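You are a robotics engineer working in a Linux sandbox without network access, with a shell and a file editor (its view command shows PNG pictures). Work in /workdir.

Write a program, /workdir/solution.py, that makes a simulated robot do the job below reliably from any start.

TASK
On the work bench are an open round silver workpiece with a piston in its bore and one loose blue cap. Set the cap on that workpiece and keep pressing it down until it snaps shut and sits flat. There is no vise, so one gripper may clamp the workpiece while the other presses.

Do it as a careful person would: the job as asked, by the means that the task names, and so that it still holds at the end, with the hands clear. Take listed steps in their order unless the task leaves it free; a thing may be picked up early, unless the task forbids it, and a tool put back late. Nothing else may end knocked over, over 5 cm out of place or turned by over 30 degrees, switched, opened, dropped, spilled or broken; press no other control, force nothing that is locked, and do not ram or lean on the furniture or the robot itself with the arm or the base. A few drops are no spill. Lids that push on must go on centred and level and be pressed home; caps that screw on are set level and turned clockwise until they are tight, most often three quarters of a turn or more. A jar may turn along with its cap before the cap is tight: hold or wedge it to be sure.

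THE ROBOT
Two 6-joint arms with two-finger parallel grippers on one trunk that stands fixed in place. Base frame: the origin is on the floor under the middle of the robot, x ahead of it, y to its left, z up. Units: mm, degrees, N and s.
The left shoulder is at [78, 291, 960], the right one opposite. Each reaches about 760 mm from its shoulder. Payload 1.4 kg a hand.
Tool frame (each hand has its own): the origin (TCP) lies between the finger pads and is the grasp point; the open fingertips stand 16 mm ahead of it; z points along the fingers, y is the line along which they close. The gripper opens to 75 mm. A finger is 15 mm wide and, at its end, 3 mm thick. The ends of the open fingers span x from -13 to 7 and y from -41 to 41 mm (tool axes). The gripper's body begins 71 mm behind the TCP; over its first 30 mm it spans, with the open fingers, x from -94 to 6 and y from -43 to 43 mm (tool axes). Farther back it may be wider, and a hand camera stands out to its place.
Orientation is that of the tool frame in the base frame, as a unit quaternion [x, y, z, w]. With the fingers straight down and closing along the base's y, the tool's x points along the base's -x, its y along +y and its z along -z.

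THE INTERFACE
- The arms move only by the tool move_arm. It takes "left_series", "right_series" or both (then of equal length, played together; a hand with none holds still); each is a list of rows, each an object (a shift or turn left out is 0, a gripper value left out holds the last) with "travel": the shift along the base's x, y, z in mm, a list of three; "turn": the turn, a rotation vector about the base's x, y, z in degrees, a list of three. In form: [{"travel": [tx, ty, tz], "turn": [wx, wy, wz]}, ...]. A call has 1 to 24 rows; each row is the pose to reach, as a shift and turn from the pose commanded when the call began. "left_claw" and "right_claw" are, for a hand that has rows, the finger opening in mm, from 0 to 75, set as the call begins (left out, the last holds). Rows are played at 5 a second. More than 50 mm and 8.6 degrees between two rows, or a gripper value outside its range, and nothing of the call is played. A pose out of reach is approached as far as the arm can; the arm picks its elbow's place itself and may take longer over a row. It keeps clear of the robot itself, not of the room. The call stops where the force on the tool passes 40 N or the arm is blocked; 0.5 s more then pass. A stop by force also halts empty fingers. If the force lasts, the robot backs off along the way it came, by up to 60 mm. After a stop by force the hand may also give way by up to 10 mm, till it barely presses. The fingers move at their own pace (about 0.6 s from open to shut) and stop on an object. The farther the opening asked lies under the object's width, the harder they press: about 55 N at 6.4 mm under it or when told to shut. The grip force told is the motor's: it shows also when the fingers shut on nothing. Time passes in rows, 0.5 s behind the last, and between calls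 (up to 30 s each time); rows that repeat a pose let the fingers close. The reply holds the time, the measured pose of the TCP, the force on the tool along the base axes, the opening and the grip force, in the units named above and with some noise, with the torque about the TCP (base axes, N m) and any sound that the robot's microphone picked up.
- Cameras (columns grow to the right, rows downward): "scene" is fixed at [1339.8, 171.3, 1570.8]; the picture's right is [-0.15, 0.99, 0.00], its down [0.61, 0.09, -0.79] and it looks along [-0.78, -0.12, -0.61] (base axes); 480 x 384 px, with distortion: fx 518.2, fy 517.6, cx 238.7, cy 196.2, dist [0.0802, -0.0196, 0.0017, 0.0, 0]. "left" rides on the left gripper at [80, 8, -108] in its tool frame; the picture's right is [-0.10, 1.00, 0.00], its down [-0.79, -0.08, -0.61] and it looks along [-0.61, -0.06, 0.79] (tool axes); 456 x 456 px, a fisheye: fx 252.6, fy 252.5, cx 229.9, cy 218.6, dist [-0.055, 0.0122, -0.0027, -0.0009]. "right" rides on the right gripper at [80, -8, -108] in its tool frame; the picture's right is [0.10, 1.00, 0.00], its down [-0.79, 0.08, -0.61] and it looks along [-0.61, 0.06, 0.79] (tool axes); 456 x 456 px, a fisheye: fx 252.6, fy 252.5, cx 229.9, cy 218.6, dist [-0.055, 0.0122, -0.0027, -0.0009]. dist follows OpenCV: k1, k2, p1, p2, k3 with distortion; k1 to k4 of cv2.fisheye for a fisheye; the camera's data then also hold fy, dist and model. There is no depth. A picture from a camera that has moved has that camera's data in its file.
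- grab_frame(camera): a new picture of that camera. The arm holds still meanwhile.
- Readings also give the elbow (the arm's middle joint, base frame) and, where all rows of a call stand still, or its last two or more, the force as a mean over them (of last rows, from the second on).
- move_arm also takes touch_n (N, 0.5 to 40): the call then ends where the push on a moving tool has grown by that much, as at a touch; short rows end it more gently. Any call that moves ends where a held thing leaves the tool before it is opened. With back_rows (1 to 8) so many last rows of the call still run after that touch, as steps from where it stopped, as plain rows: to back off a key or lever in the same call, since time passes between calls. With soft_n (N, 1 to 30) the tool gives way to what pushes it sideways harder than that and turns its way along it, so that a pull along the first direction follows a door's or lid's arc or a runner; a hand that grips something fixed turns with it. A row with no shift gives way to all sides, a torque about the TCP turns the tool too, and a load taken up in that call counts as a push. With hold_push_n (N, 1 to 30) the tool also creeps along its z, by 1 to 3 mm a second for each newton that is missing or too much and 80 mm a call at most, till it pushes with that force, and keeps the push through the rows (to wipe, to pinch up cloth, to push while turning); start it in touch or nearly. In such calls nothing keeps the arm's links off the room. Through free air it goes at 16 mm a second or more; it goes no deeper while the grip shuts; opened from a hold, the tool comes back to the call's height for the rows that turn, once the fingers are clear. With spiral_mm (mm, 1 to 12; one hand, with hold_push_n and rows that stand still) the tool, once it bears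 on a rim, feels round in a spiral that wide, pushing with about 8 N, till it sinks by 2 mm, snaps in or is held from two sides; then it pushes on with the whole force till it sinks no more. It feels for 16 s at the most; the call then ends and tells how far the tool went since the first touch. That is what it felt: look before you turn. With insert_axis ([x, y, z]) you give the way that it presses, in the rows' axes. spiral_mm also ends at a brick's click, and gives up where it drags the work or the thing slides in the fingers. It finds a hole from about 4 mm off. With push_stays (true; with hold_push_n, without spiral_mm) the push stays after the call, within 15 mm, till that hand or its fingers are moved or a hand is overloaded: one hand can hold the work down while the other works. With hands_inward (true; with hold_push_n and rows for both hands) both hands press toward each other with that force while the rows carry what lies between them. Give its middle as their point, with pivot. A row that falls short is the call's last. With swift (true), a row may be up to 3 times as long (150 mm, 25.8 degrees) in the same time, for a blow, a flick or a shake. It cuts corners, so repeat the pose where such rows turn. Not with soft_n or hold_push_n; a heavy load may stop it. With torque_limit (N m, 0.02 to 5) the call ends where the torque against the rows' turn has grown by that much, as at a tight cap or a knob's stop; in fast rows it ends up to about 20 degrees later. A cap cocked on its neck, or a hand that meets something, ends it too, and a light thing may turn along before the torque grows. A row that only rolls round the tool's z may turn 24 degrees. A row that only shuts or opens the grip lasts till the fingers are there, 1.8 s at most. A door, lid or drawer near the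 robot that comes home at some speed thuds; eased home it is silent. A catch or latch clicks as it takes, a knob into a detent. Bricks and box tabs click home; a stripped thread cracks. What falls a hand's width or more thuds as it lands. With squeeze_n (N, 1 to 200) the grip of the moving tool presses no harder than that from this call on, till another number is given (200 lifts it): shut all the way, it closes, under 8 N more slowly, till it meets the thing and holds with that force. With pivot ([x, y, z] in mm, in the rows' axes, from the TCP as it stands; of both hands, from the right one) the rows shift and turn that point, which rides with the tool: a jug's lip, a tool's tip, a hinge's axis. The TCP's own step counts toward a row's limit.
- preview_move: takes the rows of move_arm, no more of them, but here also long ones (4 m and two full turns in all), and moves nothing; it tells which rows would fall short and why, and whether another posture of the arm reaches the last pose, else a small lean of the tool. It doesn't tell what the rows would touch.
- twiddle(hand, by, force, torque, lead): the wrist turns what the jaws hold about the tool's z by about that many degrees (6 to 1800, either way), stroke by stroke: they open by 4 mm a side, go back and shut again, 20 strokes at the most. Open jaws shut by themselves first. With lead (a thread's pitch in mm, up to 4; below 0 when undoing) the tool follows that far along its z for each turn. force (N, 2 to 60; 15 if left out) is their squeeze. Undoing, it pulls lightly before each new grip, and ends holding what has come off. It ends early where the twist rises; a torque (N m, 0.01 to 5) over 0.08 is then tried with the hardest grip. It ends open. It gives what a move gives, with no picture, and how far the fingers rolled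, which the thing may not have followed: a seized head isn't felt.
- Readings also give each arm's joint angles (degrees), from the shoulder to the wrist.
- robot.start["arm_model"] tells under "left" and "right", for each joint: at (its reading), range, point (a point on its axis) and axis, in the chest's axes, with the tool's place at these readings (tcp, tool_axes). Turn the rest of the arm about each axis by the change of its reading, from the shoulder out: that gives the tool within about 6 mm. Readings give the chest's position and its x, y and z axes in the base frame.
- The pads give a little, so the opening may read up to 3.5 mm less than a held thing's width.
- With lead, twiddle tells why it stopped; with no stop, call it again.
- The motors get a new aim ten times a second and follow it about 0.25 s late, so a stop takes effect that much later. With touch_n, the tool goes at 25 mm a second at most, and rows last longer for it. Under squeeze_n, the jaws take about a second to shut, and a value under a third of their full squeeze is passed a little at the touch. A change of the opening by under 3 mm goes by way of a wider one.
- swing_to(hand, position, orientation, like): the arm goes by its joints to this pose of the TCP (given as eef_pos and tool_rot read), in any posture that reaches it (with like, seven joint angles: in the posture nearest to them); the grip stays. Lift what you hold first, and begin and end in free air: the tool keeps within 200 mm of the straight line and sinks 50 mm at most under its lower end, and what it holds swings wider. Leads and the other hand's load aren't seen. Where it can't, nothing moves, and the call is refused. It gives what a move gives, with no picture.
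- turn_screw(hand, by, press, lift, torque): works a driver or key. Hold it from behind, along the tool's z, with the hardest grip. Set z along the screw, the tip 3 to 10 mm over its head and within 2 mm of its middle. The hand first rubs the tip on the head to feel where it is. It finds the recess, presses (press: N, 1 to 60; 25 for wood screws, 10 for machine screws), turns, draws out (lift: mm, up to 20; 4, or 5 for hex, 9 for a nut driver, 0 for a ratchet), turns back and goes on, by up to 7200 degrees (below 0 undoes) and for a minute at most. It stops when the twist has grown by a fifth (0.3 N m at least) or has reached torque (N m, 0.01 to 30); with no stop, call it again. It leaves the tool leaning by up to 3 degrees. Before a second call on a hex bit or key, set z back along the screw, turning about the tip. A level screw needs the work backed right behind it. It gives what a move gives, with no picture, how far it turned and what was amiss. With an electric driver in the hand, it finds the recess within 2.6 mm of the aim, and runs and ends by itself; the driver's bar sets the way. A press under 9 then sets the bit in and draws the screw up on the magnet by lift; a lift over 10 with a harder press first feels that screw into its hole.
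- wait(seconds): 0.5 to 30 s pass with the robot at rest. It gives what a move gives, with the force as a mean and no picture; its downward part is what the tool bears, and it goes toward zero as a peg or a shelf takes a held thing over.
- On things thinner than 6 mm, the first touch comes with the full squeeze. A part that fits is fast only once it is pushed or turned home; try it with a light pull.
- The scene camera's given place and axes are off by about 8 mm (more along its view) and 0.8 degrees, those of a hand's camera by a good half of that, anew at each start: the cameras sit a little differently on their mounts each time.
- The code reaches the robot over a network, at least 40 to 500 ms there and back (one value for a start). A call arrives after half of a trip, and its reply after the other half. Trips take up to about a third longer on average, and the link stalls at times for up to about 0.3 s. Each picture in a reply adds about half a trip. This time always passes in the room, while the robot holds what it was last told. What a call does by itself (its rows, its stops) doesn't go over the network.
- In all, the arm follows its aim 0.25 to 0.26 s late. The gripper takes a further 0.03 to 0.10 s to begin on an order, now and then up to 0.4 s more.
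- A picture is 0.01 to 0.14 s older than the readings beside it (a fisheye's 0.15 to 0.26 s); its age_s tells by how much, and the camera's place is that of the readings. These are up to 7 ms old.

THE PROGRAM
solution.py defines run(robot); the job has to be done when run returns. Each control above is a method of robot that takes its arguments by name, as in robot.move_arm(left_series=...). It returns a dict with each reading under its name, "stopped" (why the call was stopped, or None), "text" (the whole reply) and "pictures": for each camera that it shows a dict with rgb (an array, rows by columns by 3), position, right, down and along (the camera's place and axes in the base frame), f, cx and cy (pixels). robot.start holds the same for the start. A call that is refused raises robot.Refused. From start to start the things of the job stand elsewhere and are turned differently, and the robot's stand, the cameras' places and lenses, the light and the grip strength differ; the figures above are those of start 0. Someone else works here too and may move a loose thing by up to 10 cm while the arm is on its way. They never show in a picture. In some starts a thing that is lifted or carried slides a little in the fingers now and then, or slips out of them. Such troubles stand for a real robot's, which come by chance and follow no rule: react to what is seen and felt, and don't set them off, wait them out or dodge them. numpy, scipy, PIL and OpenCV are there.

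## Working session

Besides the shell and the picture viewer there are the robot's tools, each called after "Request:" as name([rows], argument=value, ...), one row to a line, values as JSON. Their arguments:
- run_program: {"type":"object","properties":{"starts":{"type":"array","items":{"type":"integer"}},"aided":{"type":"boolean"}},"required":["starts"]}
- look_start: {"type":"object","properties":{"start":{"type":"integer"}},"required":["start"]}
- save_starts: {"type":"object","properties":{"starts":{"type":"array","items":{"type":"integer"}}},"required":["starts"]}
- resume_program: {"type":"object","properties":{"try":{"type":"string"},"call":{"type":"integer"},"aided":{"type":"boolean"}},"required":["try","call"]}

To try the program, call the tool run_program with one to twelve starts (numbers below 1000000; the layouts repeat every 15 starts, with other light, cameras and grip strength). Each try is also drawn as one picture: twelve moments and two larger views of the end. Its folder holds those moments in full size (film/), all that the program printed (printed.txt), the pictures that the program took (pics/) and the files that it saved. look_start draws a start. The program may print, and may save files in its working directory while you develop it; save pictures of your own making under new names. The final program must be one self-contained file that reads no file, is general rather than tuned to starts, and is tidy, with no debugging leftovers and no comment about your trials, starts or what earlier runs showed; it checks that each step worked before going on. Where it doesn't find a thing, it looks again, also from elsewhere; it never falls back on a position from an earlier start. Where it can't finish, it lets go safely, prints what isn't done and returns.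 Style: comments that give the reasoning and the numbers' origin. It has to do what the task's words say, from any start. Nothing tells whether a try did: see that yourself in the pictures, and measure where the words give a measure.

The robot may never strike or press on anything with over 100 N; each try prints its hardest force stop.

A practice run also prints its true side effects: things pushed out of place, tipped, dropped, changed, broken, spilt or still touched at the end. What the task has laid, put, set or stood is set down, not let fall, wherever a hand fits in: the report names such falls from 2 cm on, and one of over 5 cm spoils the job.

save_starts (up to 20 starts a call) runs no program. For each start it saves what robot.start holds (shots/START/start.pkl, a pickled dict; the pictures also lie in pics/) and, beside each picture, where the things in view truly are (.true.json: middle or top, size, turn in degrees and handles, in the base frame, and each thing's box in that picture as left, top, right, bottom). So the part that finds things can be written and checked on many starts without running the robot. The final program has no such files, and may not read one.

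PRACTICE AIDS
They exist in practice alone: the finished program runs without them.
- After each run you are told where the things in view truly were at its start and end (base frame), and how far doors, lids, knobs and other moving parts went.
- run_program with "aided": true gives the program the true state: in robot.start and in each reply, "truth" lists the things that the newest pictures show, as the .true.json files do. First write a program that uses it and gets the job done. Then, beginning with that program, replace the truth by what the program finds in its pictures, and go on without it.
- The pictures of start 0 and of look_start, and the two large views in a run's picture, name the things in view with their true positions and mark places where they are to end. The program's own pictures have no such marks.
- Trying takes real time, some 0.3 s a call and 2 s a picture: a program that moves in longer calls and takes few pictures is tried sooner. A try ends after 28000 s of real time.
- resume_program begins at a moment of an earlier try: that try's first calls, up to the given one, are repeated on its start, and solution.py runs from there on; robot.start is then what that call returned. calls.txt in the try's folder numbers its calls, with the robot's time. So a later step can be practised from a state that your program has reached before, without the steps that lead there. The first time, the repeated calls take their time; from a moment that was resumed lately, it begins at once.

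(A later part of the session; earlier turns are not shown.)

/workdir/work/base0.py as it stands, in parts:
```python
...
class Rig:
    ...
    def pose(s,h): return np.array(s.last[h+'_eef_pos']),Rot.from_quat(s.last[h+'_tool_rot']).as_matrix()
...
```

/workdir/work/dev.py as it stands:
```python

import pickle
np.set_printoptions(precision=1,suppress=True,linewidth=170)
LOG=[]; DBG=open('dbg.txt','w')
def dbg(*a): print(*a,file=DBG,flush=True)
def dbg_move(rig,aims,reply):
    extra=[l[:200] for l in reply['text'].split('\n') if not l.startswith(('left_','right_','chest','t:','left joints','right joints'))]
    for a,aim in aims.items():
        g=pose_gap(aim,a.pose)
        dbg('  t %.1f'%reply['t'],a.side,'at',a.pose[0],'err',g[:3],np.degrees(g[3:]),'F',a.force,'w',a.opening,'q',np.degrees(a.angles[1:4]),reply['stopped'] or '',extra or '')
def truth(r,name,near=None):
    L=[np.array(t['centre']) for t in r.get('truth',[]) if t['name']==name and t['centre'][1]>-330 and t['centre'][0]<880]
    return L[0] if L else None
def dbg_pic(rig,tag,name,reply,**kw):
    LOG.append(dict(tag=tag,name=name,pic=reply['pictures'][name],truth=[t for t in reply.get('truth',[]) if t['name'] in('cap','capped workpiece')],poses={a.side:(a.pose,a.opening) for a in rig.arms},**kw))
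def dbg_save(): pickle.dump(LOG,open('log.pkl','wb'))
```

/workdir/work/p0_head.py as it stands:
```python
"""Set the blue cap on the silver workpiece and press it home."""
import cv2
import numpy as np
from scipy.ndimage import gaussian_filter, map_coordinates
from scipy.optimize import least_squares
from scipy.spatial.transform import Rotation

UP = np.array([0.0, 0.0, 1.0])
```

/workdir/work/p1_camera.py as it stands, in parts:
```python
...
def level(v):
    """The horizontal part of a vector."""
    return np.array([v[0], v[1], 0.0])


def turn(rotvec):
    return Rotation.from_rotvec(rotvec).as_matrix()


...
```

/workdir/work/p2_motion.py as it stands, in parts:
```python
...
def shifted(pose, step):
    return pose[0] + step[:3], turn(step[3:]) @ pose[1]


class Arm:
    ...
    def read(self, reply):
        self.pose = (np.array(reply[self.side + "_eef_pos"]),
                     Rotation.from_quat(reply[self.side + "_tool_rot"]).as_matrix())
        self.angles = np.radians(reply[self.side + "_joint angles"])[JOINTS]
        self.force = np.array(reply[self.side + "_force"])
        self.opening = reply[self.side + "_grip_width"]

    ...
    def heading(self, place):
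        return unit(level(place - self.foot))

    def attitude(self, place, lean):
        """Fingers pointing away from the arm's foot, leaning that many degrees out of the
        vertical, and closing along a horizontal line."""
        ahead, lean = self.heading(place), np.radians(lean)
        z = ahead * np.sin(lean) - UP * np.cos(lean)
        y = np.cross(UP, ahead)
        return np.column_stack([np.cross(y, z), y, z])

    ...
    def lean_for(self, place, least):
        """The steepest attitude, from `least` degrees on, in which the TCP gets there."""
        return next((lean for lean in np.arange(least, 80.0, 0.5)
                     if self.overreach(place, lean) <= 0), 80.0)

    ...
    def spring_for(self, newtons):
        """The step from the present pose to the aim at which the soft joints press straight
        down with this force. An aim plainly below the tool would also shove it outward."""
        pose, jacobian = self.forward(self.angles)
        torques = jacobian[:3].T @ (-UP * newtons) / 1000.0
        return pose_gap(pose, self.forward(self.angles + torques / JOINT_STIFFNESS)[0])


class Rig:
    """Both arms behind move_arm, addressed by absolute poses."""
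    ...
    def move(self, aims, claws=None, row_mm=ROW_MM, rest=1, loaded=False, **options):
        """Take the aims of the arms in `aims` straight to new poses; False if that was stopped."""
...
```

```bash
cd /workdir && d=$(ls -d runs/014*) && grep -E "##|heard|stop" $d/dbg.txt | cut -c1-200; cat $d/printed.txt | tail
```

```text
## right J 4 -0.2 dq [ 0.   0.6 -0.9 -1.3  0.   0. ]
##   r [1.  1.  1.6 4.  5.4 4.8 6.1 7.7 7.6]
##   l [ 0.2  0.   0.2 -0.2 -0.3  0.1  0.3  0.2  0.2]
##   z [-1.9 -1.5 -0.9  0.8  1.1  0.1  1.3  2.3  2. ]
## right J 4 0.2 dq [0.1 0.  1.  1.5 0.  0. ]
##   r [ 0.  -0.1 -3.4 -3.4 -4.4 -4.6 -6.  -7.3 -7.4 -8.8 -9.3]
##   l [ 0.  -0.1 -0.4 -0.4  0.6  0.8  0.1 -0.1 -0.3 -0.   0.9]
##   z [  0.   -0.6  -6.4  -5.7  -9.4  -9.8  -9.9 -10.4 -10.8 -11.1  -8.9]
## right J 5 0.2 dq [-0.2  0.   0.5 -0.5  1.2  0. ]
##   r [-0.   0.   0.1 -1.  -0.3 -0.2 -0.1  0.2]
##   l [-1.3 -1.4 -1.9 -2.5 -3.6 -3.5 -4.1 -5. ]
##   z [ 0.   0.   0.1 -2.1 -0.8 -0.6 -2.8 -2.4]
## right J 5 -0.2 dq [ 0.   0.1 -0.4  0.2 -1.4 -0.1]
##   r [-0.1  0.8  0.8 -0.3 -1.6 -0.1  0.   0.6  0.5  0.3]
##   l [0.8 0.6 0.6 1.1 1.9 2.2 2.3 2.7 4.4 3.5]
##   z [ 0.1  5.5  5.2 -0.8 -1.   2.4  2.6  2.9  1.4  1.4]
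## right J 1 0.07 dq [ 0.3  0.   0.   0.1 -0.5  0. ]
##   r [-0.3 -0.3 -0.2 -0.3  0.   0.   0.1 -0.2 -0.1]
##   l [1.  1.2 2.6 1.9 2.8 3.6 3.8 4.2 4.5]
##   z [ 0.  -0.7 -0.1 -0.2  0.  -0.6 -0.2  0.   0. ]
## right J 1 -0.07 dq [-0.3  0.   0.   0.2  0.   0.1]
##   r [ 0.1  0.  -0.4  0.6  0.6  0.7  1.1  1.1  1.   0.9 -1. ]
##   l [-0.  -0.4 -0.5 -2.  -1.  -2.  -1.7 -2.2 -3.  -3.1 -3.5]
##   z [ 0.2  0.3  0.   2.5  2.1  2.1  2.8  2.5  2.7  2.5 -0.7]
## right J 2 0.2 dq [-0.1  1.6  0.6 -0.7  0.1  0. ]
##   r [ 0.3  0.3  1.3  0.2 -0.8 -0.9 -1.1 -1.4 -1.1 -0.8 -2.2 -1.7]
##   l [ 0.3  0.3  0.1  0.1 -0.2 -0.1 -0.2  0.5 -0.4 -0.3 -0.1 -0. ]
##   z [ -1.   -1.4  -1.4  -3.1  -3.8  -6.3  -6.6  -8.6  -8.9  -9.1 -15.9 -18.3]
## right J 2 -0.2 dq [-0.1 -1.2 -0.7  0.5 -0.1  0. ]
##   r [-0.5  1.1  0.6  0.7  2.2  1.2  2.4  1.4  2.3  1.1  1.9  3.   2.1  2.1]
##   l [-0.6 -0.4 -0.1 -0.5 -0.9  0.2 -0.4 -0.9 -0.1  0.1 -0.3 -0.7 -0.7 -1.1]
##   z [ 0.6  4.5  4.3  4.5  7.2  8.3  6.   7.8 11.   7.6 14.4 13.9 15.4 15.5]
## left J 4 -0.2 dq [ 0.1  0.9 -0.1 -2.9  0.1 -0.1]
##   r [2.8 3.  5.1 5.4 4.9 6.3 6.3 6.3 7.1]
##   l [-0.3 -0.2  0.1  0.2  0.3  0.   0.   0.1  0.1]
##   z [ 3.   3.3  3.9  3.4  2.5 -0.2 -0.1  0.9 -0.4]
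## left J 4 0.2 dq [ 0.  -0.1  0.2  1.9 -0.1  0. ]
##   r [-1.4 -1.7 -1.6 -2.6 -4.5 -5.3 -5.3 -5.3 -5.8 -5.6 -5.7]
##   l [-0.1 -0.4 -0.3 -0.2 -0.3  1.1 -0.1  0.1 -0.1 -0.3 -0.5]
##   z [-4.7 -1.9 -2.3 -2.9 -8.4 -8.6 -8.1 -8.  -6.6 -6.2 -6.3]
## left J 5 0.2 dq [ 0.1  0.  -1.   0.9  1.6  0. ]
##   r [ 0.  -0.4  0.6  0.2  0.3  0.4  0.5  0.6]
##   l [0.5 2.3 0.8 1.6 2.4 2.4 3.  3.8]
##   z [-0.1  1.5  4.2  4.2  4.6  4.8  4.9  5. ]
## left J 5 -0.2 dq [-0.1  0.   0.2  0.  -1.7  0. ]
##   r [-0.1 -0.1 -0.2 -0.2  0.   0.1 -0.5 -0.4 -0.4 -0.8]
##   l [-0.  -0.1 -0.7 -0.8 -0.1 -1.  -3.3 -2.4 -3.  -4.4]
##   z [-0.1 -1.1 -1.5 -1.6  1.9  1.4 -2.2 -2.  -2.2 -2.4]
## left J 1 0.07 dq [ 0.5  0.1  0.  -0.1  0.  -0.1]
##   r [0.1 0.1 0.1 0.9 0.2 0.3 0.3 0.5 0.5]
##   l [-0.9 -0.9 -1.5 -1.9 -2.2 -2.3 -4.3 -5.2 -6.4]
##   z [0.1 0.1 0.1 1.  0.1 0.1 0.2 0.4 0.1]
## left J 1 -0.07 dq [-0.4  0.   0.7 -0.4 -0.1  0. ]
##   r [ 0.   0.1 -0.  -0.1 -0.2 -0.1 -0.7 -0.7 -0.5 -0.4 -1.2]
##   l [-0.1  0.1  0.3  1.1  1.5  2.4  3.4  3.3  3.8  3.8  5.2]
##   z [ 0.   0.   0.3 -0.2 -0.1 -0.4 -1.9 -1.7 -1.6 -1.8 -4.3]
## left J 2 0.2 dq [ 0.   1.7 -0.4  0.1  0.   0. ]
##   r [ 0.9  1.5 -1.1 -0.3  1.2 -1.5 -1.  -1.9 -1.5 -1.1 -1.1 -1.5]
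##   l [ 0.1 -0.2 -0.2 -0.  -0.2  0.   0.1  0.4  0.9  0.7  0.5  0.4]
##   z [  3.9   4.4  -1.1  -0.3   0.5  -6.5  -8.3 -11.4 -11.2 -12.9 -13.2 -17.4]
## left J 2 -0.2 dq [ 0.  -0.7 -0.4  0.5  0.  -0.1]
##   r [-0.5 -0.5  0.2 -0.2 -0.5  0.1 -0.4 -0.8 -0.8 -0.3  0.6  0.8  1.3  1. ]
##   l [ 0.   0.   0.1  0.6 -1.2  0.5 -0.6  0.7  0.7  0.3 -0.2  0.4  0.6 -0. ]
##   z [-0.3  0.6  0.1  0.8  1.4  1.2 -1.4 -0.6 -0.1  2.4  6.5  6.8  8.8  9.8]
```

```bash
cd /workdir && d=$(ls -d runs/014*) && grep -v "##" $d/dbg.txt | sed -n 20,45p | cut -c1-200
cat > work/x4.py <<'E'
def run(robot):
    g=Rig(robot); R,L=g.arms; out=[]
    arm=R; P=np.array([620,-60,880.])
    for extra in (1,12):
      lean=arm.lean_for(P+UP*10,35)+extra; att=arm.attitude(P,lean); h=arm.heading(P); B=np.array([h,np.cross(UP,h),UP])
      g.move({arm:(P+UP*45-h*15,att)}); g.move({arm:(P,att)},row_mm=8,rest=4)
      for mode in ('wait','zero','zero3','tiny','lat','lat_rest','down','down_rest'):
            p0=arm.pose[0]; q0=arm.angles.copy(); path=[]
            for k in range(8):
                if mode=='wait': arm.read(robot.wait(seconds=.7))
                elif mode=='zero': g.move({arm:arm.aim},rest=0)
                elif mode=='zero3': g.move({arm:arm.aim},rest=3)
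                elif mode=='tiny': g.move({arm:(arm.aim[0]+B[1]*.05,att)},rest=0)
                elif mode[:3]=='lat': g.move({arm:(arm.aim[0]+B[1]*.7,att)},rest=3*('rest' in mode))
                else: g.move({arm:(arm.aim[0]-UP*2,att)},rest=3*('rest' in mode))
                path.append(B@(arm.pose[0]-p0))
            path=np.array(path)
            dbg('##',mode,'q3',np.degrees(arm.angles[2]),'dq',np.degrees(arm.angles-q0)); dbg('##   r',path[:,0],'l',path[:,1],'z',path[:,2])
E
cat work/p0_head.py work/p1_camera.py work/p2_motion.py work/dev.py work/x4.py > solution.py
```

```text
  t 19.4 right at [619.3 -59.  877.4] err [-0.7  1.  -2.6] [-0.1  0.1 -0.1] F [3.3 1.9 0.1] w 74.8 q [61.3 39.9 42.8]  
  t 20.2 right at [617.9 -59.3 877.1] err [-1.4  1.  -2.5] [-0.1  0.1 -0.1] F [ 5.1  2.  -0.4] w 74.8 q [61.3 39.9 43.2]  
  t 21.0 right at [617.1 -58.6 879.3] err [-1.5  2.   0. ] [-0.1  0.   0. ] F [3.5 1.4 0. ] w 74.8 q [61.3 39.3 43.9]  
  t 21.8 right at [617.6 -59.8 879.3] err [-1.2  1.3  0. ] [-0.   0.1  0. ] F [-2.7 -1.8 -0.8] w 74.8 q [61.3 39.3 43.9]  
  t 22.6 right at [617.7 -59.9 879.3] err [-1.3  1.8  0. ] [0.1 0.2 0.1] F [-2.2 -1.  -0.3] w 74.8 q [61.3 39.3 43.9]  
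  t 23.4 right at [617.9 -60.3 879.4] err [-1.4  1.9  0.1] [0.3 0.2 0.2] F [-0.1  0.2 -0.1] w 74.8 q [61.3 39.3 43.9]  
  t 24.2 right at [617.2 -61.3 877.2] err [-2.3  1.4 -2.1] [-0.   0.4  0.2] F [-6.7 -3.1 -0.2] w 74.8 q [61.4 39.6 43.9]  
  t 25.0 right at [618.2 -62.  878.5] err [-1.5  1.3 -0.8] [0.1 0.3 0.2] F [-6.8 -2.6 -1.7] w 74.8 q [61.3 39.4 43.9]  
  t 25.8 right at [618.3 -61.9 878.7] err [-1.6  1.9 -0.6] [0.2 0.3 0.3] F [-6.1 -2.  -1.8] w 74.8 q [61.3 39.4 43.9]  
  t 26.6 right at [618.6 -62.4 876.5] err [-1.6  2.  -2.8] [0.  0.2 0.2] F [-6.9 -2.8 -0.8] w 74.8 q [61.4 39.8 43.4]  
  t 27.4 right at [619.2 -63.1 876.9] err [-1.2  1.8 -2.4] [0.2 0.2 0.2] F [ 2.1  0.6 -0.3] w 74.8 q [61.3 39.8 43.4]  
  t 28.2 right at [618.8 -62.4 877. ] err [-1.4  2.  -2.3] [0.1 0.1 0. ] F [4.1 1.6 0.3] w 74.8 q [61.3 39.8 43.4]  
  t 29.0 right at [619.7 -62.2 882.4] err [-0.2  1.6  3.1] [ 0.1 -0.1 -0. ] F [2.6 1.  0.1] w 74.8 q [61.4 38.6 44.4]  
  t 29.8 right at [619.7 -62.2 882.1] err [-0.   1.1  2.8] [-0.1 -0.1 -0.1] F [-2.8 -2.1 -0.2] w 74.8 q [61.4 38.5 44.4]  
  t 30.7 right at [618.5 -62.2 876.1] err [-1.   0.5 -3.2] [-0.2  0.1 -0.1] F [5.3 2.8 0.1] w 74.8 q [61.4 39.8 43.4]  
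  t 31.5 right at [617.  -62.  875.9] err [-2.3  0.2 -3.4] [-0.2  0.5  0.1] F [-9.3 -3.6 -2.6] w 74.8 q [61.4 39.7 43.8]  
  t 32.3 right at [618.2 -61.1 879.3] err [-0.8  0.6  0. ] [-0.2 -0.   0. ] F [-6.1 -2.3 -0.9] w 74.8 q [61.4 39.1 44. ]  
  t 33.1 right at [618.3 -61.  879.5] err [-0.5  0.1  0.2] [-0.3 -0.1 -0.1] F [-5.8 -2.2 -2.2] w 74.8 q [61.4 39.1 44. ]  
  t 33.9 right at [618.7 -60.4 879.8] err [0.1 0.2 0.5] [-0.3 -0.1 -0.3] F [3.1 1.5 0. ] w 74.8 q [61.4 39.1 43.8]  
  t 34.7 right at [617.9 -58.9 878.3] err [-0.5  1.2 -1. ] [-0.3 -0.1  0. ] F [8.8 4.1 1.2] w 74.8 q [61.4 39.4 43.6]  
  t 35.7 right at [618.1 -59.8 878.3] err [-0.  -0.3 -1. ] [-0.4 -0.1 -0.2] F [5.7 2.9 1. ] w 74.8 q [61.4 39.4 43.6]  
  t 36.6 right at [617.4 -59.  878.3] err [-0.4 -0.1 -1. ] [-0.2  0.1 -0.1] F [8.1 3.  0. ] w 74.8 q [61.4 39.4 43.7]  
  t 37.4 right at [617.3 -58.8 877.6] err [-0.2 -0.6 -1.7] [-0.2  0.  -0. ] F [5.3 1.6 0.9] w 74.8 q [61.4 39.5 43.6]  
  t 38.2 right at [616.9 -57.5 878.2] err [-0.3 -0.  -1.1] [-0.2  0.  -0.1] F [3.1 0.9 0.4] w 74.8 q [61.4 39.4 43.7]  
  t 39.0 right at [617.1 -58.2 878.1] err [ 0.2 -1.4 -1.2] [-0.1  0.  -0.1] F [-2.5 -1.  -0.6] w 74.8 q [61.4 39.4 43.7]  
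  t 39.8 right at [617.  -57.2 878.3] err [ 0.4 -1.1 -1. ] [-0.1  0.  -0.2] F [7.1 3.1 0.5] w 74.8 q [61.4 39.4 43.7]  
```

Request:
run_program(starts=[16], aided=true)

```text
start 16: the program ran to its end; ended at 148 s after 132 calls; force stops 0; side effects: none; picture: runs/015_start16/film.png
truly, at the start (base frame, mm): capped workpiece middle [700.0, 78.0, 797.0], turned -90.0 degrees; cap middle [710.0, -80.0, 791.0], turned -90.0 degrees
truly, at the end (base frame, mm): capped workpiece middle [700.0, 78.0, 797.0], turned -90.0 degrees; cap middle [710.0, -80.0, 791.0], turned -90.0 degrees; fitted piston middle [700.0, 78.0, 800.0], turned -170.0 degrees; hex key middle [910.0, -160.0, 787.0], turned -70.0 degrees; sponge middle [920.0, 48.0, 801.0]; piston middle [912.0, -278.0, 798.0], turned -90.0 degrees; nut middle [938.0, 170.0, 803.0], turned -65.0 degrees; piston middle [926.0, -314.0, 798.0], turned -90.0 degrees; nut middle [968.0, 154.0, 803.0], turned -15.0 degrees; steel parts dish middle [955.0, 178.0, 806.0], turned -90.0 degrees; cross screwdriver middle [1030.0, -62.0, 800.0], turned -86.0 degrees; nut middle [962.0, 179.0, 803.0], turned -40.0 degrees; nut middle [943.0, 206.0, 803.0], turned -90.0 degrees; piston middle [972.0, -284.0, 798.0], turned -90.0 degrees; piston tray middle [945.0, -330.0, 793.0], turned -90.0 degrees; piston middle [909.0, -370.0, 798.0], turned -90.0 degrees
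```

```bash
cd /workdir && d=$(ls -d runs/015*) && grep -E "##|heard|stop" $d/dbg.txt | cut -c1-200; cat $d/printed.txt | tail
```

```text
## wait q3 39.3 dq [-0.1  0.1  0.1  0.   0.   0. ]
##   r [ 0.  -0.  -0.1 -0.3 -0.3 -0.3 -0.3 -0.3] l [ 0.  -0.1 -0.1 -0.1 -0.1 -0.2 -0.2 -0.3] z [-0.3 -0.4 -0.5 -0.5 -0.6 -0.7 -0.8 -0.9]
## zero q3 39.4 dq [0.  0.  0.1 0.  0.  0. ]
##   r [ 0.  -0.  -0.   0.1  0.1  0.   0.   0. ] l [ 0.  -0.1 -0.1 -0.1 -0.1 -0.2 -0.2 -0.2] z [ 0.  -0.1 -0.1 -0.3 -0.3 -0.4 -0.4 -0.5]
## zero3 q3 39.4 dq [ 0.   0.   0.   0.  -0.1  0. ]
##   r [ 0.  -0.  -0.  -0.1 -0.2 -0.3 -0.3 -0.3] l [ 0.  -0.1 -0.1 -0.2 -0.1 -0.1 -0.2 -0.2] z [-0.1 -0.1 -0.2 -0.3 -0.2 -0.3 -0.3 -0.4]
## tiny q3 39.5 dq [0.  0.  0.1 0.  0.  0. ]
##   r [ 0.  0. -0. -0. -0. -0. -0. -0.] l [ 0.   0.  -0.1 -0.1 -0.1 -0.1 -0.1 -0.1] z [ 0.  -0.1 -0.1 -0.2 -0.2 -0.2 -0.3 -0.3]
## lat q3 39.4 dq [ 0.3  0.  -0.1  0.   0.1  0.2]
##   r [ 0.   0.1 -0.1 -0.1 -0.  -0.1 -0.1 -0.1] l [0.  0.7 1.7 1.3 2.2 2.6 2.9 3.3] z [ 0.  -0.2  0.1 -0.2 -0.1 -0.3 -0.4 -0.5]
## lat_rest q3 39.2 dq [ 0.4  0.1 -0.2 -0.2  0.   0.3]
##   r [ 0.2 -0.  -0.1  0.2  0.2  0.2  1.   1.4] l [0.9 1.7 1.9 3.1 3.1 3.4 4.6 5. ] z [0.4 0.3 0.3 0.3 0.3 0.3 1.2 1.4]
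## down q3 42.8 dq [ 0.2  0.1  3.6 -3.4  0.1  0.1]
##   r [ 0.4  0.3 -1.2 -0.6 -1.  -0.4 -0.  -0.2] l [0.2 0.2 0.6 0.6 1.1 1.1 1.  1.5] z [  0.2  -2.4 -10.1  -9.7 -13.1 -13.1 -13.3 -17. ]
## down_rest q3 45.5 dq [ 0.   0.1  2.7 -3.1  0.   0. ]
##   r [1.1 0.7 0.4 0.5 0.5 1.1 0.7 0.9] l [-0.2 -0.1 -0.2 -0.3  0.1 -0.3 -0.1 -0.3] z [  0.3  -1.7  -4.9  -7.   -8.8  -8.8 -10.9 -12.3]
## wait q3 68.6 dq [-0.1  0.1 -0.1  0.   0.   0. ]
##   r [0.1 0.1 0.1 0.2 0.2 0.2 0.2 0.3] l [-0.1 -0.2 -0.3 -0.3 -0.4 -0.4 -0.5 -0.6] z [ 0.   0.   0.   0.  -0.1 -0.1 -0.1 -0.1]
## zero q3 68.6 dq [0. 0. 0. 0. 0. 0.]
##   r [-0.  -0.1 -0.1 -0.1 -0.1 -0.  -0.  -0. ] l [-0.1  0.   0.   0.   0.  -0.1 -0.1 -0.1] z [0. 0. 0. 0. 0. 0. 0. 0.]
## zero3 q3 68.5 dq [ 0.   0.1 -0.1 -0.1  0.  -0.1]
##   r [0.1 0.1 0.1 0.1 0.1 0.2 0.2 0.2] l [-0.  -0.1 -0.1 -0.2 -0.3 -0.3 -0.3 -0.3] z [-0.1 -0.1 -0.1 -0.2 -0.2 -0.2 -0.3 -0.3]
## tiny q3 68.5 dq [ 0.   0.   0.   0.  -0.1  0. ]
##   r [-0.   0.1  0.1  0.1  0.1  0.1  0.2  0.2] l [-0.1 -0.1 -0.1 -0.1 -0.1 -0.1 -0.5 -0.6] z [ 0.   0.   0.  -0.1 -0.1 -0.1 -0.2 -0.2]
## lat q3 68.6 dq [ 0.3  0.   0.1 -0.4  0.1  0.1]
##   r [0.  0.  0.5 0.7 1.1 1.  1.3 0.8] l [0.  0.3 1.3 0.7 2.5 2.8 2.9 3.6] z [0.  0.  0.2 0.6 0.4 0.4 0.3 0.4]
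## lat_rest q3 68.9 dq [ 0.6  0.   0.3 -0.1  0.3  0.3]
##   r [ 0.   0.   0.3  0.1 -0.2 -0.2 -0.5 -0.5] l [0.1 0.5 1.  2.1 3.1 3.3 5.2 6. ] z [-0.1 -0.1 -0.4 -0.8 -1.2 -1.3 -1.7 -1.9]
## down q3 70.3 dq [ 0.1  0.7  1.4 -2.6  0.   0. ]
##   r [0.4 0.8 1.6 1.2 1.2 1.5 1.4 1.3] l [ 0.  -0.2  0.2 -0.1  0.2 -0.   0.7  0.3] z [ -0.2  -0.3  -0.5  -2.4  -5.1  -6.   -7.8 -10. ]
## down_rest q3 71.9 dq [ 0.   1.3  1.6 -2.9  0.   0. ]
##   r [-0.5 -0.4  0.1  0.3  0.2  0.1  0.1  0.2] l [ 0.  -0.1  0.3 -0.2 -0.1 -0.1 -0.1  0.1] z [ -1.9  -5.5  -6.2  -8.7 -10.3 -12.5 -15.6 -16.9]
```

```bash
cd /workdir && cat > work/x2.py <<'E'
def run(robot):
    S=dict(robot.start); S0=pickle.load(open('/workdir/shots/3/start.pkl','rb'))
    for k in ('arm_model','chest position','chest axes'): S.setdefault(k,S0[k])
    class Rb:
        start=S
        def __getattr__(s,n): return getattr(robot,n)
    g=Rig(Rb()); R,L=g.arms
    R.aim=(np.array([576,54,830.]),turn(np.radians([-.3,.5,-.7]))@R.pose[1]); att=R.aim[1]
    h=R.heading(R.pose[0]); B=np.array([h,np.cross(UP,h),UP])
    def T(tag):
        r=robot.grab_frame(camera='right'); c,w=truth(r,'cap'),truth(r,'capped workpiece')
        tilt=[t for t in r['truth'] if t['name']=='cap'][0]
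        dbg('##',tag,'off',B@(c-w),'W',w,'capz',c[2],tilt['tilt'],'read',B@R.pose[0],'F',R.force,g.heard); return c,w
    def settle(goal):
        for k in range(12):
            m=goal-R.pose[0]
            if np.linalg.norm(m[:2])<.5 and abs(m[2])<2.5: break
            g.move({R:(R.aim[0]+np.clip(m*[.8,.8,.5],-4,4),att)},row_mm=3,rest=2)
        dbg('## settled in',k,B@(R.pose[0]-goal))
    z0=R.pose[0][2]-7
    for off in OFFS:
        c,w=T('hover')
        goal=R.pose[0]+level(w+np.r_[off,0]@B-c); goal[2]=z0
        settle(goal)
        for k in range(12):
            m=level(goal-R.pose[0]); z=R.pose[0][2]
            g.move({R:(R.aim[0]+.6*m-UP*2.5,att)},row_mm=3,rest=2)
            if R.pose[0][2]<z0-6.3: break
        T('down %s %d'%(off,k))
        base=R.aim; spring=R.spring_for(1.)
        for F in (4,8,12,16):
            g.move({R:shifted(base,spring*F)},row_mm=8,loaded=True); c,w=T('  pressed %d'%F)
            if g.heard: return
        g.move({R:base},row_mm=12,loaded=True)
        g.move({R:(base[0]+UP*35,att)},row_mm=8,loaded=True)
OFFS=((5,0),(0,4),(-4,0),(3.5,0),(0,-3),(-3,0),(2.5,0),(0,2),(-2,0),(1.5,0),(0,1),(0,0))
E
cat work/p0_head.py work/p1_camera.py work/p2_motion.py work/dev.py work/x2.py > solution.py
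```

```text
(no output)
```

Request:
resume_program(try="007_start3", call=33, aided=true)

```text
start 3: the program ran to its end; ended at 501 s after 294 calls; force stops 0; side effects: capped silver was pushed out of place; capped silver is still touched; capped silver/cap is still touched; picture: runs/016_start3/film.png
truly, at the start (base frame, mm): capped workpiece middle [573.0, 50.0, 797.0], turned -90.0 degrees; fitted piston middle [573.0, 50.0, 800.0], turned -170.0 degrees; cap middle [610.0, -80.0, 791.0], turned -90.0 degrees
truly, at the end (base frame, mm): capped workpiece middle [448.0, -27.0, 842.0], turned -88.0 degrees; fitted piston middle [448.0, -27.0, 845.0], turned -168.0 degrees; cap middle [454.0, -22.0, 862.0], turned -79.0 degrees; steel parts dish middle [828.0, 150.0, 806.0], turned -90.0 degrees; sponge middle [793.0, 20.0, 801.0]; hex key middle [810.0, -160.0, 787.0], turned -70.0 degrees; piston middle [812.0, -278.0, 798.0], turned -90.0 degrees; cross screwdriver middle [903.0, -90.0, 800.0], turned -86.0 degrees
```

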